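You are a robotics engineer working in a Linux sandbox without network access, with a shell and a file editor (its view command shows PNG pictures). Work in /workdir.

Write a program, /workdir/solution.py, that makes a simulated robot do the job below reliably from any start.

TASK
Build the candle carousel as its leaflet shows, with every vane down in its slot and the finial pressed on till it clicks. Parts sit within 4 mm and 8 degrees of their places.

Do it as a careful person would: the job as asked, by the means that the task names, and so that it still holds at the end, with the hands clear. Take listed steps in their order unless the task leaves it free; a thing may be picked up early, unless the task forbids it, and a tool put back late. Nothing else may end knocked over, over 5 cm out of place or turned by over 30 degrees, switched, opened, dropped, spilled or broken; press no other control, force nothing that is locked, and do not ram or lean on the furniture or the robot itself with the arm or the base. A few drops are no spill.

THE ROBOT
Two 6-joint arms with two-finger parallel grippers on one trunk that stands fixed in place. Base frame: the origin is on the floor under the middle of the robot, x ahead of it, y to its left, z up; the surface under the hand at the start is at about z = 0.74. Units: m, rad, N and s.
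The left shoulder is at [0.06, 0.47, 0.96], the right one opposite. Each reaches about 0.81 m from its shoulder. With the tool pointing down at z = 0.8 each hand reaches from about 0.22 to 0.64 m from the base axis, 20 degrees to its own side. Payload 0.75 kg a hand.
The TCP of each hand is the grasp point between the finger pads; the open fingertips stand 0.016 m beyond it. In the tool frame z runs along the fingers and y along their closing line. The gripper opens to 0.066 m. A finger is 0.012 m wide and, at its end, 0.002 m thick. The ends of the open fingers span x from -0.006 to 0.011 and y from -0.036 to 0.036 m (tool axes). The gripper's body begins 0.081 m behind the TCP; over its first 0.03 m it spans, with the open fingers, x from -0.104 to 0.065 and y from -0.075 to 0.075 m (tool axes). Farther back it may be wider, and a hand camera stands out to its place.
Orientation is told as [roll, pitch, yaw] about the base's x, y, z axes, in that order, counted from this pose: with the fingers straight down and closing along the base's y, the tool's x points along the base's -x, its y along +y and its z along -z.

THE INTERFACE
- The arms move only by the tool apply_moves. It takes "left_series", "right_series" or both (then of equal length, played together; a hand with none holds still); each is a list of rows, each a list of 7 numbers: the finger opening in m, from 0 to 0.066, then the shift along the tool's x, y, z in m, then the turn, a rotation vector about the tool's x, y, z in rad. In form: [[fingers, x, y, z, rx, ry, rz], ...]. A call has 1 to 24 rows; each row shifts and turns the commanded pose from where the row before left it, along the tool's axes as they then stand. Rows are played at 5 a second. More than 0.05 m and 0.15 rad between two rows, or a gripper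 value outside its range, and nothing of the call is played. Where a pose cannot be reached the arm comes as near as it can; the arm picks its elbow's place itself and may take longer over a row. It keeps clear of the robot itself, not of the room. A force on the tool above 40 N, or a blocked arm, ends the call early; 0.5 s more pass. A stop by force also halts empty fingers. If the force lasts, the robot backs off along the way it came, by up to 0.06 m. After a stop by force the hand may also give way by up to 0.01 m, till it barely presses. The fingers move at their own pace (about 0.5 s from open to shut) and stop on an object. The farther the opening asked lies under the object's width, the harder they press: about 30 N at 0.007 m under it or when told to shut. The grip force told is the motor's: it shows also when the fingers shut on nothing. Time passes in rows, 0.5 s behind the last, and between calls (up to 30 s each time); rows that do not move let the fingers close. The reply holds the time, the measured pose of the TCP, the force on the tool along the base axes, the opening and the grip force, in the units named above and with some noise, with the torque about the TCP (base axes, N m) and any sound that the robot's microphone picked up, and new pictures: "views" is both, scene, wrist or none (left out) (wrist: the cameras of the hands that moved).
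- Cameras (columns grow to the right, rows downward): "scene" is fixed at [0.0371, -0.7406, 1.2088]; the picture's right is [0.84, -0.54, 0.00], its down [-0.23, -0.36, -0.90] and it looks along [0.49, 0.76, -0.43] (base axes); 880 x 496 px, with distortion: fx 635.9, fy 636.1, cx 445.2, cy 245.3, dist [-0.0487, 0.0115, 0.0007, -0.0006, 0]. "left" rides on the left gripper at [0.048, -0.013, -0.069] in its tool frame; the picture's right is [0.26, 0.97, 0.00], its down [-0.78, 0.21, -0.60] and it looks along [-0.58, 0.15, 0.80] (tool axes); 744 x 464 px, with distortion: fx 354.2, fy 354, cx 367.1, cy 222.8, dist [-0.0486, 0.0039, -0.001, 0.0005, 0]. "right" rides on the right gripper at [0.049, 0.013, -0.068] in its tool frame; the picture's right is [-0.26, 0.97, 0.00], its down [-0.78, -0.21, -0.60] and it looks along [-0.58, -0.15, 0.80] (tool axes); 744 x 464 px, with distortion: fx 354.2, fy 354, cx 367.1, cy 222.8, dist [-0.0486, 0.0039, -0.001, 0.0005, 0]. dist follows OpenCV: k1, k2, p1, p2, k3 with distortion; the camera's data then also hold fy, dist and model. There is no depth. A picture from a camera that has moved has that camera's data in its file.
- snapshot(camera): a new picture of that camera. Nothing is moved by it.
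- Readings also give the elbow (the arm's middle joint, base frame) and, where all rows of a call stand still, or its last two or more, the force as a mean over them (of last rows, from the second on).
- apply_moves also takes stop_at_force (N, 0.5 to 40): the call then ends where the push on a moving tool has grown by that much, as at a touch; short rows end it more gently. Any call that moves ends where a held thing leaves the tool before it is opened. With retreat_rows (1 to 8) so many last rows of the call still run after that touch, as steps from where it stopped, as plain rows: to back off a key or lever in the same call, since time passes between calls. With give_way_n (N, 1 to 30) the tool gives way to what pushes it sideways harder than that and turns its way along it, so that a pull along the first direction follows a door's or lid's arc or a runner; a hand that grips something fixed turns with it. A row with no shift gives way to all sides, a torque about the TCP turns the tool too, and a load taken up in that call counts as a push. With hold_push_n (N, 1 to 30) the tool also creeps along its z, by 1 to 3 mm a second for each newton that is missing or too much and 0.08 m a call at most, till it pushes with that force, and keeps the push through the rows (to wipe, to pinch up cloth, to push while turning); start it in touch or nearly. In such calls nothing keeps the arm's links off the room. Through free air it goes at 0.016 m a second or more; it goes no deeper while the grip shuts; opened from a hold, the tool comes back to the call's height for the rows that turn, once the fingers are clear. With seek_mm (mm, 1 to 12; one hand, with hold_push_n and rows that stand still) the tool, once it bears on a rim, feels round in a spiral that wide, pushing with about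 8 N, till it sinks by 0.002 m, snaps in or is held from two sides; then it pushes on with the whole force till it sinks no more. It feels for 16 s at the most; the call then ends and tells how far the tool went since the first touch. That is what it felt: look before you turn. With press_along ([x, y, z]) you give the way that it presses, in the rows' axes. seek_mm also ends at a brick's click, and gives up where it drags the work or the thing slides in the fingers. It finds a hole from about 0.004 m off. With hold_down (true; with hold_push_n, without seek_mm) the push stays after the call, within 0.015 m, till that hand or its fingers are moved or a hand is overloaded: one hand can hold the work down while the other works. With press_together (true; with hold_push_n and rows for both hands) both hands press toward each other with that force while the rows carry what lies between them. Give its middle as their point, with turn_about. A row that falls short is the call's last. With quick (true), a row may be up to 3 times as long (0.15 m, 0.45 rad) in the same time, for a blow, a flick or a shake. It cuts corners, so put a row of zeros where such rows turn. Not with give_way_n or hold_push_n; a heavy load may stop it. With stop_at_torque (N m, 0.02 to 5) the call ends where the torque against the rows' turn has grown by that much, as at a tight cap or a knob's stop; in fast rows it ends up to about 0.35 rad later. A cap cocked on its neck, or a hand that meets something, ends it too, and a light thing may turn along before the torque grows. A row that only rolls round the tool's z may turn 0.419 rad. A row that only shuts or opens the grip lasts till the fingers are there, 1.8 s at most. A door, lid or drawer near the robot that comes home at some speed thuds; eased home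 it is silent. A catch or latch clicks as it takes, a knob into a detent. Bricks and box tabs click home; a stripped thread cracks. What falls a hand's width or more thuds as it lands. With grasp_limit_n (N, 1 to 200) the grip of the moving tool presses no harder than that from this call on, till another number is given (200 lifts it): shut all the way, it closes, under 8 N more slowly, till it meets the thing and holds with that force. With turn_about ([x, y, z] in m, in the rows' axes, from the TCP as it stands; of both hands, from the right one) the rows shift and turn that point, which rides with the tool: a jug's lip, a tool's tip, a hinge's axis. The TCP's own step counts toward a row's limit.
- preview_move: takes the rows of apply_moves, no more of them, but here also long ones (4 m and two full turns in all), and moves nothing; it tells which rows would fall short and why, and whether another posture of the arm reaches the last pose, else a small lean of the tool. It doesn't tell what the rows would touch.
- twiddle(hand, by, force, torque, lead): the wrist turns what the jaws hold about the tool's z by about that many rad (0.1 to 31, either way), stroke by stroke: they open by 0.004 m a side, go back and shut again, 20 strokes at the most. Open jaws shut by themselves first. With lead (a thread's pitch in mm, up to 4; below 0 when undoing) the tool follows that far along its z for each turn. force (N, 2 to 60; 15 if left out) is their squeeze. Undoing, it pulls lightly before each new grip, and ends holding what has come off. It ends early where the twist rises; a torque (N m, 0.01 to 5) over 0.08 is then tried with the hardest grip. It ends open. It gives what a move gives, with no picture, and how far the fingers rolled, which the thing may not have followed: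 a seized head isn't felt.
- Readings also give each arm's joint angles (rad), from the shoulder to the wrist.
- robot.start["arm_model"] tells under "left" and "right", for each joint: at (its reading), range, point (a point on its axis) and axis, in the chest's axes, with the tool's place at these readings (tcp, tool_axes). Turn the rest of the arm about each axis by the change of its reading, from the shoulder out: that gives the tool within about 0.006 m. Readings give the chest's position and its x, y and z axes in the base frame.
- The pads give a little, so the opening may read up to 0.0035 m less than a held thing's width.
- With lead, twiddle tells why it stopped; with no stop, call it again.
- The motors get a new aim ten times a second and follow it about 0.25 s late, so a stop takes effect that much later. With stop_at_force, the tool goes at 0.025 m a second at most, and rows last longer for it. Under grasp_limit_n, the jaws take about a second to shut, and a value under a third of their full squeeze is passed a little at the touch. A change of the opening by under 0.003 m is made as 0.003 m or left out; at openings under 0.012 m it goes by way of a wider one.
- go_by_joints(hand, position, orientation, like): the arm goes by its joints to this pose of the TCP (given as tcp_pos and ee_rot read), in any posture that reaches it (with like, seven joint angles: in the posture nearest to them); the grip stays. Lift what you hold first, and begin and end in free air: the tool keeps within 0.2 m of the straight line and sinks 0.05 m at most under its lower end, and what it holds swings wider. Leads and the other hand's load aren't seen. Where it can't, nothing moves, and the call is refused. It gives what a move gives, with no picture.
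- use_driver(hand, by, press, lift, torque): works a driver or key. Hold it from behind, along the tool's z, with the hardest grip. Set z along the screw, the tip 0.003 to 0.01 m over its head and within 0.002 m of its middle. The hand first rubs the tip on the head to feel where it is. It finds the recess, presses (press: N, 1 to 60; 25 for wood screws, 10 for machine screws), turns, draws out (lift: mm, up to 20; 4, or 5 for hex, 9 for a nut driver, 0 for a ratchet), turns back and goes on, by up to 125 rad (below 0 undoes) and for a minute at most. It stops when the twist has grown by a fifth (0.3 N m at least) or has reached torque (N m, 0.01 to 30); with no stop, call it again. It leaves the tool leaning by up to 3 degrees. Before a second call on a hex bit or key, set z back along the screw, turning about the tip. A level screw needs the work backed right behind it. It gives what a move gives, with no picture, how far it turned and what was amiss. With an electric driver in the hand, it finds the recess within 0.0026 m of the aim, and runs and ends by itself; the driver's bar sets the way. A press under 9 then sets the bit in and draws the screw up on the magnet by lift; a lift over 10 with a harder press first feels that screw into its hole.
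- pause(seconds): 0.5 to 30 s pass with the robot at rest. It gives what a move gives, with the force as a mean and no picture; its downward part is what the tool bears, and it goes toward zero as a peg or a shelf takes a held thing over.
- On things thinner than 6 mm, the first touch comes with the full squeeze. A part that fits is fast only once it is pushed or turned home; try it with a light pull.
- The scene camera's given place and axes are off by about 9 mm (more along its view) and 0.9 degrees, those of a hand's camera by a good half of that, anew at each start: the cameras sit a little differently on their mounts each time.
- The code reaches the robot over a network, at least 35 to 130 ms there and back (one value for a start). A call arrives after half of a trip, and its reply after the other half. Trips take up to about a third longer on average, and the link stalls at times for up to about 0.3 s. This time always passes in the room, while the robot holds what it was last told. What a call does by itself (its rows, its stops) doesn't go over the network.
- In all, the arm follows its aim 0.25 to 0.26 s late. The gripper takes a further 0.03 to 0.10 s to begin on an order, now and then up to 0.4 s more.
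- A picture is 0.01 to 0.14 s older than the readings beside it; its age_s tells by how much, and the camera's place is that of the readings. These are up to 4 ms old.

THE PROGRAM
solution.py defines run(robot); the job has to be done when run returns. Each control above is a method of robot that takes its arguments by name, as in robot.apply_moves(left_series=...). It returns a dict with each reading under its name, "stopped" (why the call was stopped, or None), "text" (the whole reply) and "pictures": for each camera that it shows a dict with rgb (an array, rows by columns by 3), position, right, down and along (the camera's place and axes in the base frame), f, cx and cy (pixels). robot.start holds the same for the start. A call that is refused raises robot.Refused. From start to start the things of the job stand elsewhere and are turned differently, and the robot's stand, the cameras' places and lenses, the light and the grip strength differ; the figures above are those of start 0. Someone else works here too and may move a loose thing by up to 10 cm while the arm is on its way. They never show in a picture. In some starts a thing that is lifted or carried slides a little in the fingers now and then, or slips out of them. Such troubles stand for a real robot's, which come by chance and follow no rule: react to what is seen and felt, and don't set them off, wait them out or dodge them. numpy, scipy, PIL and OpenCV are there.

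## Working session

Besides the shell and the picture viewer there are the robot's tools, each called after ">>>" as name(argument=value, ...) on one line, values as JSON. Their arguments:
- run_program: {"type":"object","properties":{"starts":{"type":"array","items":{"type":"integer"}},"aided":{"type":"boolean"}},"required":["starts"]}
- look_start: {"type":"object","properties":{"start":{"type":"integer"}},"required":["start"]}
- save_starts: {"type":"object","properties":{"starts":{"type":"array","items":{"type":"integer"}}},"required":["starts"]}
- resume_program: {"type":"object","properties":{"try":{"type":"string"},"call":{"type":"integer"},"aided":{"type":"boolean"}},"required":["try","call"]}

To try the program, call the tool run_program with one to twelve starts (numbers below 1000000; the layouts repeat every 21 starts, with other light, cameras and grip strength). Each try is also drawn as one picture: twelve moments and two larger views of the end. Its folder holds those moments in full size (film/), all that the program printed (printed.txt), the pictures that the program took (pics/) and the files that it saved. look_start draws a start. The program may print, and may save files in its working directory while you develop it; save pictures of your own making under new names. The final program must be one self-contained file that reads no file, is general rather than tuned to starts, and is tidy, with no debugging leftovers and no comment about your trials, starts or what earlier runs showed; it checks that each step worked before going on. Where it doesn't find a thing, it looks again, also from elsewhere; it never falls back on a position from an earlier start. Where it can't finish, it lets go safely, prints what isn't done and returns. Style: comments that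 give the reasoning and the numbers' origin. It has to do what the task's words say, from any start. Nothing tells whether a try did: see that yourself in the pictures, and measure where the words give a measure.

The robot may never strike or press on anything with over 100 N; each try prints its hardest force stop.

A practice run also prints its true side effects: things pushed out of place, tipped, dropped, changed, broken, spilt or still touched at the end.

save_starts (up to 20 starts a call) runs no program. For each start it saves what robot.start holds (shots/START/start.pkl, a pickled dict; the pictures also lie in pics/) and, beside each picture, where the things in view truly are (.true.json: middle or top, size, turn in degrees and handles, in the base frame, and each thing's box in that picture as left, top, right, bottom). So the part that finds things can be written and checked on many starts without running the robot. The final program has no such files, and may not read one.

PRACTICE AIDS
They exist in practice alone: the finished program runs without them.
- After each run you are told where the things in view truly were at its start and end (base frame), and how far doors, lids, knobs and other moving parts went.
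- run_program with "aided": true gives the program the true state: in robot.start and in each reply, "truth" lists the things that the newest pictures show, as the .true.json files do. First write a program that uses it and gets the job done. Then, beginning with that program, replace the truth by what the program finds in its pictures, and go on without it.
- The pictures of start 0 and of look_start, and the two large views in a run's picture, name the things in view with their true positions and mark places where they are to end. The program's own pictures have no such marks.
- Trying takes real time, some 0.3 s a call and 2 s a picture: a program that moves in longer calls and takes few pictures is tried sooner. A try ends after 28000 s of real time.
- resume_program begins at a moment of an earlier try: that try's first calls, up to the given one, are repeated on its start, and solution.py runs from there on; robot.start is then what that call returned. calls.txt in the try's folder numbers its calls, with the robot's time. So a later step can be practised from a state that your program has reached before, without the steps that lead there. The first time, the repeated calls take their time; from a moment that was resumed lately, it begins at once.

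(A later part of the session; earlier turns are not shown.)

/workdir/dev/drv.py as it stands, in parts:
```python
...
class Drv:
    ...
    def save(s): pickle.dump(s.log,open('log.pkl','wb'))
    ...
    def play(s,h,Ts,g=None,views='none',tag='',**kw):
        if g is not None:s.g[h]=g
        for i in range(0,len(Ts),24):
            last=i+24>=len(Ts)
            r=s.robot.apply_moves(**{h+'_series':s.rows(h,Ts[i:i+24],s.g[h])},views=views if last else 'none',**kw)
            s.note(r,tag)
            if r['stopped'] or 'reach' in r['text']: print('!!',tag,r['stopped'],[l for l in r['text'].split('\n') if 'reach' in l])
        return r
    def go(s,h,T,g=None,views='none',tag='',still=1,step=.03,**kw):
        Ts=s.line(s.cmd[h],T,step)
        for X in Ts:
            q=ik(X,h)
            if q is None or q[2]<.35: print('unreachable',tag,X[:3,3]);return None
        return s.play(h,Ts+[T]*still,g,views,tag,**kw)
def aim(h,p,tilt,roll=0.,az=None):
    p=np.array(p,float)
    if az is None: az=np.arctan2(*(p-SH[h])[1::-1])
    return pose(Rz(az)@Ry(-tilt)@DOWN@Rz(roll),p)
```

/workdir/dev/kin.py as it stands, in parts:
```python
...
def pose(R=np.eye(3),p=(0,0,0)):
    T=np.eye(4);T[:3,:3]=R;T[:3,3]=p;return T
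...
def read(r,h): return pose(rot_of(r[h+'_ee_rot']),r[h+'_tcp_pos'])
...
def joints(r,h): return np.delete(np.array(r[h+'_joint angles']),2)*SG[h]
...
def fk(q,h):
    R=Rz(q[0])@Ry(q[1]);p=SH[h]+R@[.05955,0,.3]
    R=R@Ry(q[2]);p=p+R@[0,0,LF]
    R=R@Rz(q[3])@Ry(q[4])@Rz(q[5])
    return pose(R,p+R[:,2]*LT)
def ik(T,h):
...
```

```bash
cd /workdir; cat >> dev/kin.py <<'E'
def jac(q,h):
    T=fk(q,h);J=np.zeros((6,6))
    for j in range(6):
        d=q.copy();d[j]+=1e-6;X=fk(d,h)
        J[:3,j]=(X[:3,3]-T[:3,3])/1e-6;J[3:,j]=Rot.from_matrix(X[:3,:3]@T[:3,:3].T).as_rotvec()/1e-6
    return J
E
python3 - <<'E'
import sys;sys.path.insert(0,'dev')
from kin import *
import pickle
np.set_printoptions(precision=2,suppress=True,linewidth=200)
for s in (0,2):
    L=pickle.load(open(f'runs/004_start{s}/log.pkl','rb'));h='right'
    D=[];Tq=[];Q=[];Q2=[]
    for e in L[2:]:
        q=joints(e['r'],h);Q.append(q);Q2.append(ik(read(e['r'],h),h));D.append(ik(e['cmd'][h],h)-q);Tq.append(jac(q,h).T@np.r_[e['r'][h+'_ft_force'],e['r'][h+'_wrist_torque']])
    D=np.array(D);Tq=np.array(Tq);Q=np.array(Q);Q2=np.array(Q2)
    print('q-ik',((Q-Q2)*1e3).mean(0),((Q-Q2)*1e3).std(0))
    for j in range(6):
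        p=np.polyfit(D[:,j],Tq[:,j],1);print(j,p,np.std(Tq[:,j]-np.polyval(p,D[:,j])),D[:,j].min()*1e3,D[:,j].max()*1e3)
    print(np.c_[D*1e3,Tq][18:42])
E
```

```text
q-ik [ 0.17  0.21 -0.15  0.1   0.97 -0.96] [0.6  0.85 1.37 1.02 1.37 1.16]
0 [-98.36  -0.15] 0.3416296014432596 -5.601836602551757 3.3981633974482506
1 [-17.44   0.03] 1.1878942205163712 -29.713418434168414 8.286581565831842
2 [-197.21    1.07] 2.1268382885794366 -3.979634296831458 13.020365703168002
3 [-15.75   0.02] 0.09132522851483425 -6.000000000000089 8.999999999999957
4 [-174.81   -0.54] 1.156321153523173 -15.714293679205738 5.285706320794947
5 [-2.97 -0.  ] 0.03980013858601367 -7.999999999999577 9.00000000000043
[[ -2.6    1.29   7.02   3.    -7.71   2.     0.52  -0.03   0.88   0.16   0.7    0.01]
 [  3.4    0.29   7.02   3.    -9.71   2.    -0.02   1.29   3.22  -0.06   2.03  -0.03]
 [  1.4  -29.71   5.02   3.    -4.71   0.    -0.27   0.82  -1.85  -0.15  -1.92  -0.04]
 [  0.4  -13.71   5.02   5.    -4.71  -2.    -0.73  -0.79  -2.87  -0.15  -2.01   0.02]
 [  0.4  -10.71   2.02   5.    -0.71  -2.    -0.9   -2.21  -4.37  -0.21  -2.62   0.05]
 [  0.4   -6.71   0.02   3.    -2.71  -2.    -0.02   0.87   0.8   -0.12   0.18  -0.04]
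 [  0.4   -2.71   0.02   2.    -2.71  -2.     0.52  -0.53  -0.9    0.04  -0.4   -0.1 ]
 [  0.4    1.29   0.02   2.     1.29  -2.     0.09   0.5    1.49  -0.05   0.91  -0.02]
 [  0.4    5.29   2.02   2.    -7.71  -2.    -0.    -0.15   0.66  -0.07   0.79  -0.03]
 [  0.4    8.29   2.02   2.    -2.71  -2.    -0.08   0.68   3.35  -0.06   2.37  -0.03]
 [  0.4    8.29   2.02   2.    -7.71  -2.     0.11  -0.55   1.77   0.01   1.84  -0.03]
 [  0.4    4.29   2.02   2.    -7.71  -2.     0.14   0.56   2.51   0.01   1.86  -0.03]
 [  0.4    0.29   3.02   3.    -5.71  -2.    -0.77  -0.47  -0.09  -0.17   0.25   0.03]
 [  0.4   -3.71   3.02   3.    -5.71  -2.    -0.4    1.92   3.95  -0.06   2.38   0.03]
 [  0.4   -7.71   3.02   3.    -9.71  -2.     0.06   0.14   0.6    0.11   0.56   0.06]
 [  0.4  -11.71   3.02   5.    -4.71  -2.    -0.92   1.83   1.88  -0.2    0.68  -0.01]
 [  0.4  -15.71   3.02   5.    -5.71  -3.     0.1   -0.81  -3.2    0.08  -2.17  -0.  ]
 [ -1.6  -19.71   3.02   5.    -2.71  -3.    -0.38   1.65   0.09  -0.07  -0.74   0.02]
 [ -1.6  -23.71   3.02   5.    -7.71  -3.    -0.25   1.39  -0.43  -0.04  -0.89   0.01]
 [ -1.6  -25.71   3.02   5.    -7.71  -3.    -0.29   1.68   0.09  -0.16  -0.45  -0.04]
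 [  0.4   -1.71   7.02   2.    -9.71  -2.    -0.04   1.74   3.74  -0.1    2.35  -0.02]
 [ -1.6   -1.71  -1.98   3.    -9.71  -2.    -0.04   1.74   3.3   -0.08   2.22  -0.04]
 [ -1.6   -1.71  13.02   3.    -5.71  -2.     0.16  -1.12  -1.34  -0.1   -0.84  -0.09]
 [ -1.6   -1.71   9.02   2.    -5.71  -2.     0.21  -2.46  -3.17  -0.03  -1.55  -0.04]]
q-ik [ 0.06  0.18 -0.41 -0.2   1.18 -0.57] [0.43 0.87 1.31 1.05 1.16 1.23]
0 [-83.74   0.02] 0.33137611857786375 -4.6018366025517565 5.39816339744803
1 [-29.89   0.03] 1.2327120580367696 -28.713418434168414 12.286581565831401
2 [-68.19   1.  ] 2.227191257793613 -6.979634296832682 14.020365703168558
3 [-1.9  -0.01] 0.10437978334182453 -13.000000000000094 3.0000000000000653
4 [-164.26   -0.49] 1.1300181975734127 -17.714293679206516 4.285706320793725
5 [-4.04  0.  ] 0.03647907334138505 -9.99999999999963 14.000000000000227
[[ -4.6    1.29   7.02   0.   -11.71   2.     0.5   -0.87   0.25   0.17   0.58  -0.02]
 [  3.4    1.29   9.02  -5.   -12.71   2.    -0.3    1.97   4.56  -0.12   2.91  -0.02]
 [  1.4  -28.71   9.02  -2.   -12.71  -2.    -0.     3.17   2.85   0.04   0.93  -0.01]
 [  1.4  -13.71   7.02  -2.    -7.71  -2.    -0.19  -0.4   -1.53  -0.18  -1.15  -0.08]
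 [  1.4  -10.71   7.02  -2.    -7.71  -2.    -0.6   -0.83  -2.03  -0.24  -1.18  -0.05]
 [  1.4   -6.71   7.02  -2.    -5.71  -2.    -0.82  -1.38  -2.06  -0.18  -1.02   0.01]
 [  1.4   -2.71   2.02  -2.    -0.71  -2.    -0.06  -1.9   -3.1    0.01  -1.64  -0.  ]
 [  1.4    1.29   2.02  -5.    -2.71  -2.     0.04  -0.27   1.44  -0.07   1.13  -0.04]
 [  1.4    5.29   2.02  -2.    -5.71  -2.    -0.3    1.32   3.76  -0.02   2.43   0.03]
 [  1.4    8.29   2.02   0.    -7.71  -2.     0.14   0.49   3.04   0.11   2.42   0.05]
 [  1.4   12.29   2.02  -3.    -5.71  -2.     0.3   -2.61  -1.6    0.01  -0.1   -0.05]
 [  1.4    6.29   2.02  -3.    -5.71  -2.    -0.21   0.42   2.86  -0.11   2.08   0.  ]
 [  1.4    2.29   2.02  -2.    -5.71  -2.    -0.17  -0.82   0.14  -0.02   0.41  -0.02]
 [  1.4   -1.71   3.02  -2.    -7.71  -2.    -0.17   1.05   1.96   0.02   1.11   0.03]
 [  0.4   -5.71   3.02  -2.    -7.71  -2.    -0.57   2.     4.14  -0.16   2.48  -0.04]
 [  0.4   -9.71   3.02  -2.    -9.71  -2.    -0.06   0.48   0.22  -0.08   0.2   -0.02]
 [  0.4  -13.71   5.02  -2.    -9.71  -2.     0.16   2.54   3.41  -0.09   1.72  -0.06]
 [  0.4  -17.71   7.02  -2.   -14.71  -2.     0.03   1.16   1.     0.03   0.48   0.02]
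 [  0.4  -21.71   7.02   0.    -9.71  -2.     0.02   1.1    0.18   0.07  -0.32   0.02]
 [  0.4  -25.71   7.02   0.   -11.71  -2.    -0.09   1.32   0.01   0.03  -0.71   0.03]
 [  0.4   -1.71   7.02   0.    -7.71  -2.     0.08  -1.43  -1.56   0.05  -0.52   0.01]
 [  0.4   -1.71   1.02  -5.   -12.71  -2.     0.44   1.33   3.65   0.03   2.58  -0.05]
 [  0.4   -1.71   6.02  -5.    -7.71  -2.    -0.25  -2.14  -3.36  -0.02  -1.78   0.02]
 [  0.4   -1.71   9.02  -5.    -5.71  -2.     0.29  -0.85  -1.1    0.18  -0.59   0.05]]
```

```bash
cd /workdir; python3 - <<'E'
import sys;sys.path.insert(0,'dev')
from kin import *
import pickle
np.set_printoptions(precision=1,suppress=True,linewidth=200)
for s in (0,):
    L=pickle.load(open(f'runs/004_start{s}/log.pkl','rb'));h='right';T0=L[2]['cmd'][h]
    for e in L[2:62]:
        r=e['r'];print(e['tag'],r['t'],(e['cmd'][h][:3,3]-T0[:3,3])*1e3,(np.array(r[h+'_tcp_pos'])-T0[:3,3])*1e3,r[h+'_ft_force'],r[h+'_wrist_torque'],r[h+'_joint angles'])
    print(L[25]['r']['text'])
E
```

```text
T0 4.8 [0. 0. 0.] [-2.7 -0.4  3.7] [-11.3, -11.6, -4.2] [-0.1, 0.06, 0.05] [0.789, 0.503, 0.0, 1.121, -0.002, 1.021, 0.003]
j0 5.6 [ 12.4 -12.8   0. ] [ 10.3 -12.    3.9] [-13.1, -11.6, -4.3] [0.12, -0.26, 0.04] [0.759, 0.506, 0.0, 1.112, 0.0, 1.025, -0.002]
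j0 6.5 [ 6.3 -6.3  0. ] [ 6.5 -7.5  4. ] [-8.5, -10.4, -3.3] [0.19, -0.03, 0.01] [0.77, 0.508, 0.0, 1.11, -0.007, 1.025, 0.002]
j0 7.3 [ 5.  -5.1  0. ] [ 5.2 -6.3  4.1] [-2.1, -3.5, 0.3] [0.02, 0.07, 0.03] [0.773, 0.508, 0.0, 1.108, -0.009, 1.025, 0.007]
j0 8.1 [ 3.3 -3.4  0. ] [ 5.1 -4.8  3.1] [5.5, 4.1, 4.4] [-0.27, 0.15, -0.03] [0.775, 0.508, 0.0, 1.114, -0.002, 1.016, 0.002]
j0 8.9 [ 1.7 -1.7  0. ] [ 2.6 -2.2  2.9] [1.9, 0.8, 2.3] [-0.09, 0.15, -0.01] [0.78, 0.508, 0.0, 1.114, -0.002, 1.016, 0.003]
j0 9.7 [ 0. -0.  0.] [ 1.2 -0.7  2.7] [1.9, 1.3, 2.2] [0.02, 0.11, -0.02] [0.784, 0.508, 0.0, 1.114, -0.005, 1.016, 0.003]
j0 10.5 [-1.7  1.7  0. ] [-0.6  0.9  2.3] [-7.0, -7.3, -2.9] [0.16, -0.24, -0.03] [0.789, 0.51, 0.0, 1.114, -0.003, 1.018, 0.003]
j0 11.4 [-3.4  3.3  0. ] [-2.4  2.3  2.3] [-3.8, -4.3, -0.3] [0.07, -0.12, 0.02] [0.792, 0.51, 0.0, 1.114, -0.003, 1.018, 0.003]
j0 12.2 [-5.1  5.   0. ] [-4.5  4.5  2.2] [-4.5, -4.5, -0.7] [0.17, -0.09, -0.01] [0.798, 0.51, 0.0, 1.112, -0.005, 1.018, 0.007]
j0 13.0 [-3.4  3.3  0. ] [-5.5  4.1  1.8] [-12.0, -12.0, -4.9] [0.11, -0.26, 0.03] [0.798, 0.51, 0.0, 1.112, -0.005, 1.025, 0.003]
j0 13.8 [-1.7  1.7  0. ] [-3.1  2.1  2.3] [-7.9, -8.1, -3.4] [0.1, -0.21, -0.03] [0.792, 0.51, 0.0, 1.112, -0.002, 1.025, -0.002]
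j0 14.6 [ 0. -0.  0.] [-1.3  1.6  2.8] [1.7, 2.2, 2.5] [-0.16, 0.29, 0.05] [0.791, 0.51, 0.0, 1.11, -0.003, 1.019, 0.0]
j0 15.5 [ 1.7 -1.7  0. ] [ 0.2 -0.6  2.5] [-7.4, -6.3, -3.1] [0.09, -0.25, 0.02] [0.785, 0.51, 0.0, 1.112, -0.005, 1.021, 0.0]
j0 16.3 [ 3.3 -3.4  0. ] [ 1.9 -2.9  2.5] [-11.6, -10.6, -4.9] [0.15, -0.28, -0.01] [0.78, 0.51, 0.0, 1.11, -0.002, 1.025, -0.002]
j0 17.1 [ 5.  -5.1  0. ] [ 4.2 -4.4  2.9] [1.5, 1.7, 3.3] [-0.27, 0.15, -0.01] [0.775, 0.51, 0.0, 1.11, 0.0, 1.021, -0.003]
j0 17.9 [ 6.7 -6.8  0. ] [ 5.4 -5.6  2.7] [3.2, 4.1, 3.8] [-0.25, 0.15, -0.04] [0.771, 0.51, 0.0, 1.11, 0.003, 1.021, -0.003]
j0 18.7 [ 8.3 -8.5  0. ] [ 7.1 -7.2  2.3] [-4.0, -2.9, -0.7] [0.13, -0.08, 0.04] [0.77, 0.51, 0.0, 1.11, -0.003, 1.021, 0.0]
j0 19.5 [ 10.  -10.2   0. ] [ 8.6 -9.   2.4] [-3.7, -2.3, -0.4] [0.06, -0.06, -0.01] [0.764, 0.51, 0.0, 1.11, -0.003, 1.021, -0.002]
j0 20.3 [ 0. -0.  0.] [ 1.4 -1.7  2. ] [-7.9, -7.9, -3.4] [0.14, -0.22, 0.01] [0.782, 0.511, 0.0, 1.11, -0.003, 1.023, -0.002]
j1 21.1 [-1.  -1.  17.8] [ 1.4 -0.6  2.2] [8.0, 7.3, -0.8] [0.03, -0.12, 0.01] [0.784, 0.511, 0.0, 1.112, -0.003, 1.018, 0.0]
j1 22.0 [-0.5 -0.5  8.9] [ 0.9 -0.3  2.3] [8.6, 6.8, 2.3] [-0.03, 0.13, 0.01] [0.785, 0.51, 0.0, 1.112, -0.005, 1.018, 0.002]
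j1 22.8 [-0.4 -0.4  7.1] [ 0.7 -0.1  1.3] [10.7, 8.6, 5.1] [-0.15, 0.21, -0.03] [0.785, 0.51, 0.0, 1.115, -0.005, 1.014, 0.002]
j1 23.6 [-0.2 -0.2  4.8] [ 0.3 -0.4  1. ] [-1.0, -1.0, -2.0] [0.1, -0.27, -0.02] [0.785, 0.51, 0.0, 1.117, -0.003, 1.016, 0.002]
j1 24.4 [-0.1 -0.1  2.4] [ 0.2 -0.4  1. ] [1.5, 2.6, 1.5] [-0.24, 0.11, 0.06] [0.785, 0.51, 0.0, 1.117, -0.002, 1.016, 0.002]
j1 25.2 [ 0. -0.  0.] [ 0.4 -0.2  0.8] [-4.1, -3.8, -1.6] [0.09, -0.22, -0.03] [0.785, 0.51, 0.0, 1.117, -0.002, 1.012, 0.002]
j1 26.1 [ 0.1  0.1 -2.4] [-0.2 -1.   0.7] [-2.1, -2.1, 0.6] [-0.28, 0.18, 0.0] [0.785, 0.51, 0.0, 1.115, -0.002, 1.021, 0.002]
j1 27.0 [ 0.2  0.2 -4.8] [ 0.3 -0.5  0.5] [-9.5, -9.7, -2.5] [0.15, -0.2, 0.01] [0.785, 0.511, 0.0, 1.115, -0.002, 1.016, 0.002]
j1 27.8 [ 0.3  0.3 -7.1] [-0.4 -0.8 -1.6] [-6.7, -6.5, 0.8] [-0.2, 0.19, 0.03] [0.785, 0.515, 0.0, 1.115, -0.002, 1.021, 0.002]
j1 28.6 [ 0.2  0.2 -4.8] [-0.4 -0.7 -1.6] [-7.1, -6.8, -1.6] [0.0, -0.03, 0.02] [0.785, 0.515, 0.0, 1.115, -0.002, 1.021, 0.002]
j1 29.4 [ 0.1  0.1 -2.4] [ 0.1 -0.7 -1.5] [0.5, -1.3, 1.2] [-0.16, 0.22, -0.01] [0.785, 0.515, 0.0, 1.114, -0.003, 1.019, 0.002]
j1 30.2 [ 0. -0.  0.] [ 0.  -0.7 -1.5] [-8.5, -9.4, -4.5] [0.22, -0.16, -0.01] [0.785, 0.515, 0.0, 1.114, -0.003, 1.019, 0.002]
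j1 31.1 [-0.1 -0.1  2.4] [-0.2 -0.9 -1.5] [-1.5, -1.3, 0.0] [-0.09, 0.21, -0.02] [0.785, 0.515, 0.0, 1.114, -0.003, 1.023, 0.002]
j1 31.9 [-0.2 -0.2  4.8] [ 0.5 -0.2 -0.9] [-1.3, -3.6, -3.8] [0.26, -0.15, 0.05] [0.785, 0.515, 0.0, 1.114, -0.005, 1.018, 0.002]
j1 32.9 [-0.4 -0.4  7.1] [ 0.2 -0.4 -0.9] [8.9, 9.0, 2.7] [-0.17, 0.27, 0.04] [0.785, 0.515, 0.0, 1.114, -0.005, 1.019, 0.003]
j1 33.7 [-0.5 -0.5  9.5] [ 0.4 -0.1 -1. ] [3.4, 2.5, -3.0] [0.23, -0.18, 0.0] [0.787, 0.515, 0.0, 1.114, -0.005, 1.016, 0.003]
j1 34.5 [-0.6 -0.6 11.9] [-0.2 -0.6 -1.1] [4.7, 4.1, -1.9] [0.0, 0.04, 0.0] [0.787, 0.515, 0.0, 1.114, -0.005, 1.021, 0.003]
j1 35.4 [-0.8 -0.8 14.2] [-0.2 -0.5 -0.8] [3.9, 3.2, -2.1] [-0.22, 0.11, 0.0] [0.787, 0.513, 0.0, 1.114, -0.005, 1.021, 0.003]
j1 36.2 [ 0. -0.  0.] [-0.3 -0.2 -0.1] [-8.5, -8.5, -4.0] [0.03, -0.17, -0.03] [0.785, 0.513, 0.0, 1.11, -0.002, 1.023, 0.002]
j2 37.0 [ 4.   4.  11.9] [2.6 2.7 8.5] [-6.7, -6.8, -3.3] [-0.22, 0.12, 0.0] [0.787, 0.513, 0.0, 1.089, -0.003, 1.023, 0.002]
j2 37.8 [2. 2. 6.] [3.1 3.2 8.9] [1.5, 1.8, 1.6] [0.1, -0.29, 0.03] [0.787, 0.513, 0.0, 1.089, -0.003, 1.019, 0.002]
j2 38.6 [1.6 1.6 4.8] [1.9 2.2 6.4] [5.0, 5.5, 5.1] [-0.23, 0.11, 0.0] [0.787, 0.513, 0.0, 1.096, -0.002, 1.019, 0.002]
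j2 39.4 [1.1 1.1 3.2] [1.7 2.1 4. ] [5.7, 7.0, 3.8] [-0.28, 0.16, -0.01] [0.787, 0.513, 0.0, 1.103, -0.002, 1.016, 0.003]
j2 40.2 [0.5 0.5 1.6] [1.7 1.4 2.7] [5.3, 5.1, 3.2] [0.05, -0.18, 0.02] [0.787, 0.515, 0.0, 1.105, -0.005, 1.014, 0.002]
j2 41.1 [ 0. -0.  0.] [0.8 0.7 0.7] [-1.2, 0.4, 0.2] [0.07, -0.2, -0.04] [0.787, 0.513, 0.0, 1.112, -0.002, 1.014, 0.002]
j2 41.9 [-0.5 -0.5 -1.6] [0.5 0.5 0.4] [6.5, 5.6, 4.0] [-0.19, 0.05, -0.02] [0.787, 0.515, 0.0, 1.112, -0.002, 1.016, 0.002]
j2 42.7 [-1.1 -1.1 -3.2] [ 0.   0.  -1.8] [5.3, 5.3, 3.9] [-0.09, -0.08, -0.02] [0.785, 0.515, 0.0, 1.117, -0.002, 1.016, 0.002]
j2 43.5 [-1.7 -1.7 -4.7] [-0.9 -0.3 -3.1] [6.0, 6.5, 3.9] [-0.1, -0.05, -0.03] [0.785, 0.515, 0.0, 1.121, 0.0, 1.016, 0.002]
j2 44.5 [-1.1 -1.1 -3.2] [-1.5 -0.9 -3.8] [-1.4, -2.1, -0.2] [0.01, 0.05, 0.02] [0.785, 0.515, 0.0, 1.121, -0.002, 1.021, 0.002]
j2 45.4 [-0.5 -0.5 -1.6] [-1.3 -1.1 -3.6] [-8.7, -9.3, -5.3] [0.28, -0.14, -0.01] [0.785, 0.515, 0.0, 1.119, -0.003, 1.021, 0.002]
j2 46.2 [ 0. -0.  0.] [-0.6 -0.8 -2.3] [-1.0, -1.9, -0.3] [-0.14, 0.27, -0.02] [0.787, 0.515, 0.0, 1.117, -0.003, 1.021, 0.002]
j2 47.0 [0.5 0.5 1.6] [ 0.1 -0.1  0.1] [-10.1, -9.8, -4.2] [0.24, -0.15, 0.02] [0.787, 0.515, 0.0, 1.11, -0.003, 1.021, 0.002]
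j2 47.8 [1.1 1.1 3.2] [0.8 0.8 0.9] [-0.4, -1.1, 0.0] [-0.16, 0.3, -0.01] [0.787, 0.515, 0.0, 1.108, -0.003, 1.018, 0.003]
j2 48.6 [1.6 1.6 4.8] [0.8 0.9 1.1] [-6.7, -6.3, -4.1] [0.15, -0.02, -0.01] [0.787, 0.515, 0.0, 1.108, -0.003, 1.018, 0.002]
j2 49.4 [2.1 2.1 6.3] [1.2 1.4 3.1] [-6.3, -7.9, -3.7] [-0.02, 0.05, 0.0] [0.787, 0.515, 0.0, 1.103, -0.005, 1.019, 0.002]
j2 50.3 [2.7 2.7 7.9] [1.9 1.8 5. ] [-8.7, -9.6, -4.7] [0.24, -0.12, -0.01] [0.787, 0.515, 0.0, 1.098, -0.005, 1.021, 0.002]
j2 51.1 [3.2 3.2 9.5] [2.  1.9 5.3] [-6.9, -8.8, -4.5] [0.0, 0.12, 0.0] [0.787, 0.515, 0.0, 1.096, -0.005, 1.021, 0.002]
j2 51.9 [ 0. -0.  0.] [0.5 0.8 0.3] [0.5, 1.2, 1.1] [0.14, -0.19, -0.01] [0.787, 0.515, 0.0, 1.11, -0.003, 1.018, 0.002]
j3 52.7 [ 10.8 -10.7   0.7] [ 9.7 -8.7 -0.8] [6.6, 7.2, 5.4] [-0.14, 0.3, -0.02] [0.787, 0.515, 0.0, 1.114, -0.084, 1.014, 0.0]
j3 53.5 [ 5.4 -5.4  0.2] [ 5.1 -4.8 -1.2] [4.8, 5.1, 3.1] [-0.26, 0.18, -0.01] [0.787, 0.515, 0.0, 1.115, -0.045, 1.016, -0.003]
t: 23.6
left_tcp_pos: [0.2998, 0.3493, 0.998]
left_ee_rot: [-0.007, 0.0, -0.459]
left_ft_force: [4.5, -2.1, -0.9]
left_wrist_torque: [0.03, 0.0, -0.02]
left_opening: 0.0661
left_grasp_force: 0.1
left_joint angles: [0.461, -0.274, 0.0, 2.07, 0.007, 1.347, -0.002]
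left_elbow: [0.039, 0.4811, 1.265]
right_tcp_pos: [0.4803, -0.0504, 1.001]
right_ee_rot: [-0.002, -0.501, 0.783]
right_ft_force: [-1.0, -1.0, -2.0]
right_wrist_torque: [0.1, -0.27, -0.02]
right_opening: 0.0661
right_grasp_force: 0.0
right_joint angles: [0.785, 0.51, 0.0, 1.117, -0.003, 1.016, 0.002]
right_elbow: [0.1999, -0.3299, 1.193]
right joints allow a turn about the tool's z of: [2.967, -2.967]
chest position: [0.0002, -0.0001, 0.96]
chest axes: [[1.0, 0.0, 0.0], [0.0, 1.0, 0.0], [0.0, 0.0, 1.0]]
```

```bash
cd /workdir; cat > solution.py <<'E'
import sys;sys.path.insert(0,'/workdir/dev')
from drv import *
def run(robot):
    d=Drv(robot);t0=time.time()
    d.go('left',aim('left',[.3,.35,1.0],0))
    h='right';T0=aim(h,[.45,-.03,.95],.5);d.go(h,aim(h,[.45,-.03,1.0],.5));d.go(h,T0,tag='T0');q0=ik(T0,h)
    for k in range(8): d.play(h,[T0],tag='still1')
    for k in range(4): d.play(h,[T0]*8,tag='still8')
    for v in list(np.arange(-.008,-.081,-.008))+list(np.arange(-.072,.03,.008))+[0]:
        q=q0.copy();q[1]+=v;d.go(h,fk(q,h),tag=f'j1',still=0)
    for k in range(10):
        d.go(h,pose(T0[:3,:3],T0[:3,3]+[0,0,-.00002*(k+1)]),tag='tiny',still=0)
    for k in range(10):
        d.go(h,pose(T0[:3,:3],T0[:3,3]+[0,.001*(k+1),0]),tag='y',still=0,step=.00025)
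    for k in range(10):
        d.go(h,pose(T0[:3,:3],T0[:3,3]+[0,.01-.001*(k+1),0]),tag='y+still',still=4)
    for k in range(6):
        d.go(h,pose(T0[:3,:3],T0[:3,3]+[0,0,-.002*(k+1)]),tag='z stopforce',still=0,stop_at_force=30)
    d.save();print('wall',t0,time.time()-t0,len(d.log))
E
cat > dev/showlog.py <<'E'
import sys;sys.path.insert(0,'/workdir/dev')
from kin import *
import pickle
np.set_printoptions(precision=1,suppress=True,linewidth=200)
L=pickle.load(open(sys.argv[1]+'/log.pkl','rb'));h=sys.argv[2];k=int(sys.argv[3]);T0=L[k]['cmd'][h];q0=ik(T0,h)
for e in L[k:]:
    r=e['r'];print(e['tag'],r['t'],(e['cmd'][h][:3,3]-T0[:3,3])*1e3,(np.array(r[h+'_tcp_pos'])-T0[:3,3])*1e3,r[h+'_ft_force'],np.round((ik(e['cmd'][h],h)-joints(r,h))*1e3).astype(int))
E
```

```text
(no output)
```

>>> run_program(starts=[2], aided=true)

```text
start 2: the program ran to its end; ended at 82 s after 75 calls; force stops 0; side effects: none; picture: runs/005_start2/film.png
truly, at the start (base frame, m): carousel platter middle [0.619, -0.327, 0.83], turned 4.0 degrees; wooden tree middle [0.657, -0.151, 0.768], turned 3.0 degrees; wooden tree middle [0.596, -0.119, 0.776], turned 128.0 degrees; wooden tree middle [0.657, -0.069, 0.768], turned 26.0 degrees; turned post middle [0.378, -0.14, 0.818], turned -90.0 degrees; turned post middle [0.378, -0.2, 0.818], turned -90.0 degrees; cross beam middle [0.313, 0.03, 0.753], turned -90.0 degrees; small taper middle [0.303, -0.14, 0.784], turned -90.0 degrees; small taper middle [0.303, -0.19, 0.784], turned -90.0 degrees; small taper middle [0.303, -0.24, 0.784], turned -90.0 degrees; small taper middle [0.303, -0.29, 0.784], turned -90.0 degrees; rotor hub middle [0.456, -0.284, 0.763], turned -2.0 degrees; rotor vane middle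 [0.448, 0.345, 0.759], turned -155.0 degrees; rotor vane middle [0.324, 0.241, 0.759], turned -110.0 degrees; rotor vane middle [0.43, 0.23, 0.761], turned 1.0 degrees; rotor vane middle [0.586, 0.339, 0.758], turned -153.0 degrees
truly, at the end (base frame, m): carousel platter middle [0.619, -0.327, 0.83], turned 4.0 degrees; wooden tree middle [0.657, -0.151, 0.768], turned 3.0 degrees; wooden tree middle [0.596, -0.119, 0.776], turned 128.0 degrees; wooden tree middle [0.657, -0.069, 0.768], turned 26.0 degrees; turned post middle [0.378, -0.14, 0.818], turned -90.0 degrees; turned post middle [0.378, -0.2, 0.818], turned -90.0 degrees; cross beam middle [0.313, 0.03, 0.753], turned -90.0 degrees; small taper middle [0.303, -0.14, 0.784], turned -90.0 degrees; small taper middle [0.303, -0.19, 0.784], turned -90.0 degrees; small taper middle [0.303, -0.24, 0.784], turned -90.0 degrees; small taper middle [0.303, -0.29, 0.784], turned -90.0 degrees; rotor hub middle [0.456, -0.284, 0.763], turned -2.0 degrees; rotor vane middle [0.448, 0.345, 0.759], turned -155.0 degrees; rotor vane middle [0.324, 0.241, 0.759], turned -110.0 degrees; rotor vane middle [0.43, 0.23, 0.761], turned 1.0 degrees; rotor vane middle [0.586, 0.339, 0.758], turned -153.0 degrees
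wall 1798484439.395099 61.283602237701416 76
```

```bash
cd /workdir; python3 dev/showlog.py runs/005_start2 right 3
```

```text
T0 6.3 [0. 0. 0.] [-0.6  2.4  9.2] [1.2, 1.8, 5.3] [ -2   7  17  -3 -16   0]
still1 7.1 [0. 0. 0.] [-0.6  2.3  8.9] [0.6, 1.8, 4.7] [ -2   5  17  -3 -14   0]
still1 7.8 [0. 0. 0.] [-0.5  2.2  8.5] [0.2, 1.9, 4.9] [ -2   5  17  -3 -14   0]
still1 8.6 [0. 0. 0.] [-0.5  2.1  8.2] [1.4, 0.9, 4.8] [ -2   5  15  -3 -14   0]
still1 9.3 [0. 0. 0.] [-0.7  1.9  7.9] [-0.2, 0.7, 4.9] [ -2   5  15  -3 -14   0]
still1 10.1 [0. 0. 0.] [-0.6  1.9  7.6] [-0.5, 0.8, 4.2] [ -2   5  15  -3 -14   0]
still1 10.9 [0. 0. 0.] [-0.6  1.8  7.4] [-1.6, 0.1, 3.1] [ -2   5  15  -3 -14   0]
still1 11.6 [0. 0. 0.] [-0.4  1.8  7.1] [-0.6, 0.0, 3.8] [  0   5  14  -3 -14   0]
still1 12.4 [0. 0. 0.] [-0.4  1.7  6.9] [-0.7, 0.0, 2.8] [  0   4  14  -3 -14   0]
still8 14.5 [0. 0. 0.] [-0.5  1.5  6.2] [-0.9, -0.7, 3.4] [  0   4  14  -3 -12   0]
still8 16.7 [0. 0. 0.] [-0.6  1.4  5.9] [-1.7, -1.1, 2.2] [  0   4  14  -3 -12   0]
still8 18.8 [0. 0. 0.] [-0.6  1.3  5.4] [-1.9, -1.5, 2.4] [  0   2  12  -3 -12   0]
still8 21.0 [0. 0. 0.] [-0.2  1.1  4.9] [-2.9, -1.5, 2.0] [  0   2  12  -3 -12   0]
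j1 21.8 [0.  0.  4.7] [-0.4  1.   3.8] [5.5, 7.1, 4.5] [ 0 -6  8 -3 -9  0]
j1 22.5 [0.1 0.1 9.4] [-0.4  1.   3.7] [5.2, 5.0, 0.9] [  0 -14   8  -3  -7   0]
j1 23.3 [ 0.   0.1 14.1] [-0.8  0.5  3.5] [-2.7, -3.0, -4.7] [  0 -22   8  -3 -11   0]
j1 24.0 [ 0.   0.  18.8] [0.2 0.7 3.7] [12.8, 13.1, 1.4] [  0 -30   7   0  -5   0]
j1 24.8 [-0.  -0.1 23.5] [-0.2  1.   4.7] [8.9, 10.8, -2.9] [  0 -36   7  -5  -5   0]
j1 25.5 [-0.1 -0.1 28.2] [-0.3  1.1  9.8] [12.5, 13.5, 1.1] [  0 -36   7  -3  -5   0]
j1 26.3 [-0.2 -0.3 32.9] [-0.1  0.8 14.2] [10.4, 12.5, 0.2] [  0 -35   7  -3  -5   0]
j1 27.1 [-0.4 -0.4 37.6] [-0.5  0.8 19.2] [11.5, 11.4, -0.3] [  0 -34   7  -3  -5   2]
j1 27.8 [-0.5 -0.6 42.3] [-0.6  0.4 25.4] [14.0, 14.3, 1.1] [  0 -32   5  -3  -5   2]
j1 28.6 [-0.7 -0.8 47. ] [-1.   0.2 27.5] [9.0, 11.7, -1.0] [  0 -34   5  -3  -5   2]
j1 29.3 [-0.5 -0.6 42.3] [-0.1  0.1 28.8] [3.4, 4.0, -3.6] [  0 -26   3   2  -4   0]
j1 30.1 [-0.4 -0.4 37.6] [-0.5  0.5 28.7] [-1.0, -0.7, -3.0] [  0 -17   5  -3  -4   0]
j1 30.8 [-0.2 -0.3 32.9] [-0.5  0.5 28.8] [-1.4, -2.8, -1.1] [ 0 -9  5 -3 -4  0]
j1 31.6 [-0.1 -0.1 28.2] [-0.2  0.4 28.8] [-2.1, -3.6, 0.1] [ 0 -1  5 -2 -4  0]
j1 32.3 [-0.  -0.1 23.5] [-0.2  0.2 28.2] [-3.2, -4.0, 0.4] [ 0  7  3  0 -2  0]
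j1 33.1 [ 0.   0.  18.8] [-0.5  0.4 26.8] [1.3, 1.8, 5.3] [ 0 12  3 -2 -2  0]
j1 33.9 [ 0.   0.1 14.1] [-0.5  0.4 21.3] [-3.9, -4.4, 1.9] [ 0 11  1 -2 -2  0]
j1 34.7 [0.1 0.1 9.4] [-0.9 -0.3 13.2] [-9.3, -10.7, -2.1] [ 0  7  3 -2 -9  0]
j1 35.7 [0.  0.  4.7] [-0.5  0.6 10.2] [-7.4, -7.9, -1.1] [ 0  8  3 -3 -2  0]
j1 36.4 [0. 0. 0.] [-0.9  0.6  5.6] [-5.5, -5.9, 0.9] [ 0  9  3 -5 -4  0]
j1 37.3 [-0.1 -0.1 -4.7] [-0.7  0.5  1.7] [-5.9, -5.8, 1.0] [ 0 10  3 -2 -4  0]
j1 38.0 [-0.2 -0.2 -9.4] [-1.4  0.  -5.9] [-11.7, -12.5, -2.2] [  0   4   5  -3 -11   0]
j1 38.8 [ -0.3  -0.3 -14.1] [-0.7  0.5 -7. ] [-1.5, -1.8, 4.7] [ 0 10  5 -5 -5  0]
j1 39.6 [0. 0. 0.] [-0.7  0.4 -7.2] [3.2, 5.2, 0.1] [  0 -14   5  -5  -5   0]
tiny 40.3 [ 0.  0. -0.] [-0.7  0.4 -7.2] [4.4, 5.0, 1.6] [  0 -14   5  -5  -6   0]
tiny 41.1 [ 0.  0. -0.] [-0.7  0.4 -7.1] [4.2, 4.5, 0.9] [  0 -14   5  -5  -6   0]
tiny 41.8 [ 0.   0.  -0.1] [-0.7  0.3 -7.1] [3.0, 4.8, 0.0] [  0 -14   3  -5  -6   0]
tiny 42.6 [ 0.   0.  -0.1] [-0.7  0.3 -7.1] [4.0, 4.9, -0.2] [  0 -14   3  -5  -6   0]
tiny 43.4 [ 0.   0.  -0.1] [-0.7  0.3 -7.1] [3.9, 4.7, -0.3] [  0 -14   3  -5  -6   0]
tiny 44.1 [ 0.   0.  -0.1] [-0.7  0.3 -7. ] [3.4, 3.6, 0.2] [  0 -14   3  -5  -6   0]
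tiny 44.9 [ 0.   0.  -0.1] [-0.7  0.2 -7. ] [3.0, 3.5, 0.3] [  0 -14   3  -5  -5   0]
tiny 45.6 [ 0.   0.  -0.2] [-0.7  0.2 -7. ] [2.9, 3.8, -0.2] [  0 -14   3  -5  -5   0]
tiny 46.4 [ 0.   0.  -0.2] [-0.7  0.2 -6.9] [3.0, 3.7, 0.2] [  1 -13   3  -5  -5   0]
tiny 47.1 [ 0.   0.  -0.2] [-0.7  0.2 -6.9] [3.1, 3.0, -0.2] [  1 -13   3  -5  -5   0]
y 48.7 [0. 1. 0.] [-0.4  0.6 -6.6] [-6.2, -7.7, -4.0] [  2 -11   0  -6  -3   2]
y 50.2 [0. 2. 0.] [-0.3  0.7 -5.7] [-6.2, -7.8, -3.7] [ 2 -8 -2 -7 -2  3]
y 51.6 [0. 3. 0.] [ 0.5  1.9 -3. ] [-8.0, -10.7, -4.6] [ 4 -5  0 -8 -2  5]
y 53.1 [0. 4. 0.] [ 0.7  2.2 -2.2] [-7.6, -9.7, -3.8] [ 5 -3 -2 -8  0  7]
y 54.7 [0. 5. 0.] [ 0.5  3.3 -1.7] [-8.4, -10.1, -2.9] [ 4  0 -4 -9  0  7]
y 56.1 [0. 6. 0.] [0.7 4.8 1. ] [-10.2, -11.9, -2.3] [ 4  3 -2 -8 -1  5]
y 57.6 [0. 7. 0.] [0.7 5.1 1.3] [-8.8, -10.4, -1.6] [ 5  6 -5 -9  1  7]
y 59.2 [0. 8. 0.] [0.3 6.1 2. ] [-11.4, -13.4, -2.7] [ 4  6 -6 -9  1  7]
y 60.8 [0. 9. 0.] [0.6 6.6 2.2] [-11.5, -12.2, -2.7] [  6   8  -7 -10   3   8]
y 62.3 [ 0. 10.  0.] [0.9 7.6 2.3] [-10.4, -13.6, -2.0] [ 6  9 -7 -8  3  8]
y+still 63.9 [0. 9. 0.] [1.  7.9 2.5] [-8.4, -10.9, -2.5] [ 5  6 -2 -8 -1  6]
y+still 65.4 [0. 8. 0.] [0.9 7.9 2.2] [-1.4, -2.7, 1.7] [ 3  1  3 -7 -3  5]
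y+still 67.0 [0. 7. 0.] [0.9 7.8 1.8] [1.1, 1.0, 2.6] [ 2 -1  7 -6 -5  3]
y+still 68.6 [0. 6. 0.] [ 0.1  6.8 -0.6] [4.2, 5.2, 4.1] [ 1 -4  7 -5 -5  1]
y+still 70.1 [0. 5. 0.] [-0.2  5.2 -2.8] [4.1, 4.4, 3.1] [ 0 -7  5 -4 -3  2]
y+still 71.7 [0. 4. 0.] [ 0.   4.8 -3.2] [4.8, 7.2, 3.0] [  1 -10   7  -5  -5   2]
y+still 73.2 [0. 3. 0.] [-0.2  3.7 -5.2] [6.6, 7.8, 3.4] [  0 -12   5  -5  -6   0]
y+still 74.8 [0. 2. 0.] [-0.8  2.6 -7.7] [7.8, 9.8, 2.7] [  0 -15   3  -5  -4   0]
y+still 76.3 [0. 1. 0.] [-0.7  2.3 -7.9] [7.0, 10.2, 1.9] [ -1 -16   7  -4  -4   0]
y+still 77.9 [0. 0. 0.] [-0.2  0.7 -9.5] [8.2, 9.9, 0.7] [  1 -19   7  -5  -5   2]
z stopforce 78.7 [ 0.  0. -2.] [ -0.3   0.3 -10.9] [8.0, 9.6, 2.0] [  1 -17   5  -5  -4   2]
z stopforce 79.4 [ 0.  0. -4.] [  0.1   0.7 -10.6] [7.3, 9.1, 2.2] [  1 -15   8  -5  -7   2]
z stopforce 80.2 [ 0.  0. -6.] [ -0.1   0.4 -12. ] [7.1, 8.7, 2.8] [  1 -14   6  -7  -8   2]
z stopforce 80.9 [ 0.  0. -8.] [  0.3   0.8 -12. ] [4.9, 7.9, 3.1] [  1 -12   9  -7  -8   2]
z stopforce 81.7 [  0.   0. -10.] [  0.1   0.6 -13.6] [6.5, 8.9, 3.1] [  1 -10   6  -7  -7   2]
z stopforce 82.4 [  0.   0. -12.] [  0.    0.6 -14.9] [5.3, 8.3, 2.4] [ 1 -8  5 -7 -5  2]
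```

```bash
cd /workdir; cat >> dev/kin.py <<'E'
def cam_pose(p):
    R=np.c_[p['right'],p['down'],p['along']];u,_,v=np.linalg.svd(R);return pose(u@v,p['position'])
E
python3 - <<'E'
import sys;sys.path.insert(0,'dev')
from kin import *
import pickle
np.set_printoptions(precision=4,suppress=True,linewidth=200)
for h in('left','right'):
  for s in range(0,21,3):
    d=pickle.load(open(f'shots/{s}/start.pkl','rb'));p=d['pictures'][h]
    C=np.linalg.inv(read(d,h))@cam_pose(p)
    print(h,s,C[:3,3],Rot.from_matrix(C[:3,:3]).as_rotvec(),p['f'],p['fy'],p['cx'],p['cy'],p['dist'],p['rgb'].shape)
for s in range(0,21,3):
    p=pickle.load(open(f'shots/{s}/start.pkl','rb'))['pictures']['scene'];print(p['f'],p['fy'],p['cx'],p['cy'],p['dist'],p['rgb'].shape)
E
python3 - <<'E'
import cv2,numpy as np
ims=[cv2.resize(cv2.imread(f'/workdir/shots/{s}/pics/000_{h}.png'),None,fx=.64,fy=.64,interpolation=cv2.INTER_AREA) for s in range(1,11) for h in ('right','left')]
cv2.imwrite('/workdir/v/a.png',np.vstack([np.hstack(ims[i:i+4]) for i in range(0,20,4)]))
E
```

```text
left 0 [ 0.0481 -0.0135 -0.0694] [-0.5453 -0.4178  1.2642] 354.2 354.0 367.1 222.8 [-0.0486  0.0039 -0.001   0.0005  0.    ] (464, 744, 3)
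left 3 [ 0.0476 -0.0116 -0.0694] [-0.5426 -0.4194  1.263 ] 354.2 354.0 367.1 222.8 [-0.0486  0.0039 -0.001   0.0005  0.    ] (464, 744, 3)
left 6 [ 0.0473 -0.0134 -0.0694] [-0.5422 -0.4207  1.2653] 354.2 354.0 367.1 222.8 [-0.0486  0.0039 -0.001   0.0005  0.    ] (464, 744, 3)
left 9 [ 0.0479 -0.0115 -0.0692] [-0.5439 -0.4167  1.2629] 354.2 354.0 367.1 222.8 [-0.0486  0.0039 -0.001   0.0005  0.    ] (464, 744, 3)
left 12 [ 0.0484 -0.0134 -0.0694] [-0.5453 -0.4172  1.2653] 354.2 354.0 367.1 222.8 [-0.0486  0.0039 -0.001   0.0005  0.    ] (464, 744, 3)
left 15 [ 0.0478 -0.0119 -0.0693] [-0.5444 -0.4176  1.2639] 354.2 354.0 367.1 222.8 [-0.0486  0.0039 -0.001   0.0005  0.    ] (464, 744, 3)
left 18 [ 0.0468 -0.0127 -0.0693] [-0.5438 -0.4171  1.2641] 354.2 354.0 367.1 222.8 [-0.0486  0.0039 -0.001   0.0005  0.    ] (464, 744, 3)
right 0 [ 0.0496  0.0126 -0.0691] [-0.4504 -0.5814  1.7602] 354.2 354.0 367.1 222.8 [-0.0486  0.0039 -0.001   0.0005  0.    ] (464, 744, 3)
right 3 [ 0.0476  0.013  -0.07  ] [-0.4492 -0.5831  1.759 ] 354.2 354.0 367.1 222.8 [-0.0486  0.0039 -0.001   0.0005  0.    ] (464, 744, 3)
right 6 [ 0.0478  0.012  -0.0698] [-0.4477 -0.5835  1.76  ] 354.2 354.0 367.1 222.8 [-0.0486  0.0039 -0.001   0.0005  0.    ] (464, 744, 3)
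right 9 [ 0.0477  0.013  -0.0697] [-0.4469 -0.5798  1.758 ] 354.2 354.0 367.1 222.8 [-0.0486  0.0039 -0.001   0.0005  0.    ] (464, 744, 3)
right 12 [ 0.0482  0.0121 -0.0698] [-0.4508 -0.58    1.7607] 354.2 354.0 367.1 222.8 [-0.0486  0.0039 -0.001   0.0005  0.    ] (464, 744, 3)
right 15 [ 0.0475  0.0131 -0.0694] [-0.4488 -0.5808  1.7593] 354.2 354.0 367.1 222.8 [-0.0486  0.0039 -0.001   0.0005  0.    ] (464, 744, 3)
right 18 [ 0.0474  0.0124 -0.0696] [-0.4487 -0.5821  1.7606] 354.2 354.0 367.1 222.8 [-0.0486  0.0039 -0.001   0.0005  0.    ] (464, 744, 3)
635.9 636.1 445.2 245.3 [-0.0487  0.0115  0.0007 -0.0006  0.    ] (496, 880, 3)
635.9 636.1 445.2 245.3 [-0.0487  0.0115  0.0007 -0.0006  0.    ] (496, 880, 3)
635.9 636.1 445.2 245.3 [-0.0487  0.0115  0.0007 -0.0006  0.    ] (496, 880, 3)
582.7 582.9 445.2 245.3 [-0.0487  0.0115  0.0007 -0.0006  0.    ] (496, 880, 3)
635.9 636.1 445.2 245.3 [-0.0487  0.0115  0.0007 -0.0006  0.    ] (496, 880, 3)
612.9 613.1 445.2 245.3 [-0.0487  0.0115  0.0007 -0.0006  0.    ] (496, 880, 3)
635.9 636.1 445.2 245.3 [-0.0487  0.0115  0.0007 -0.0006  0.    ] (496, 880, 3)
```

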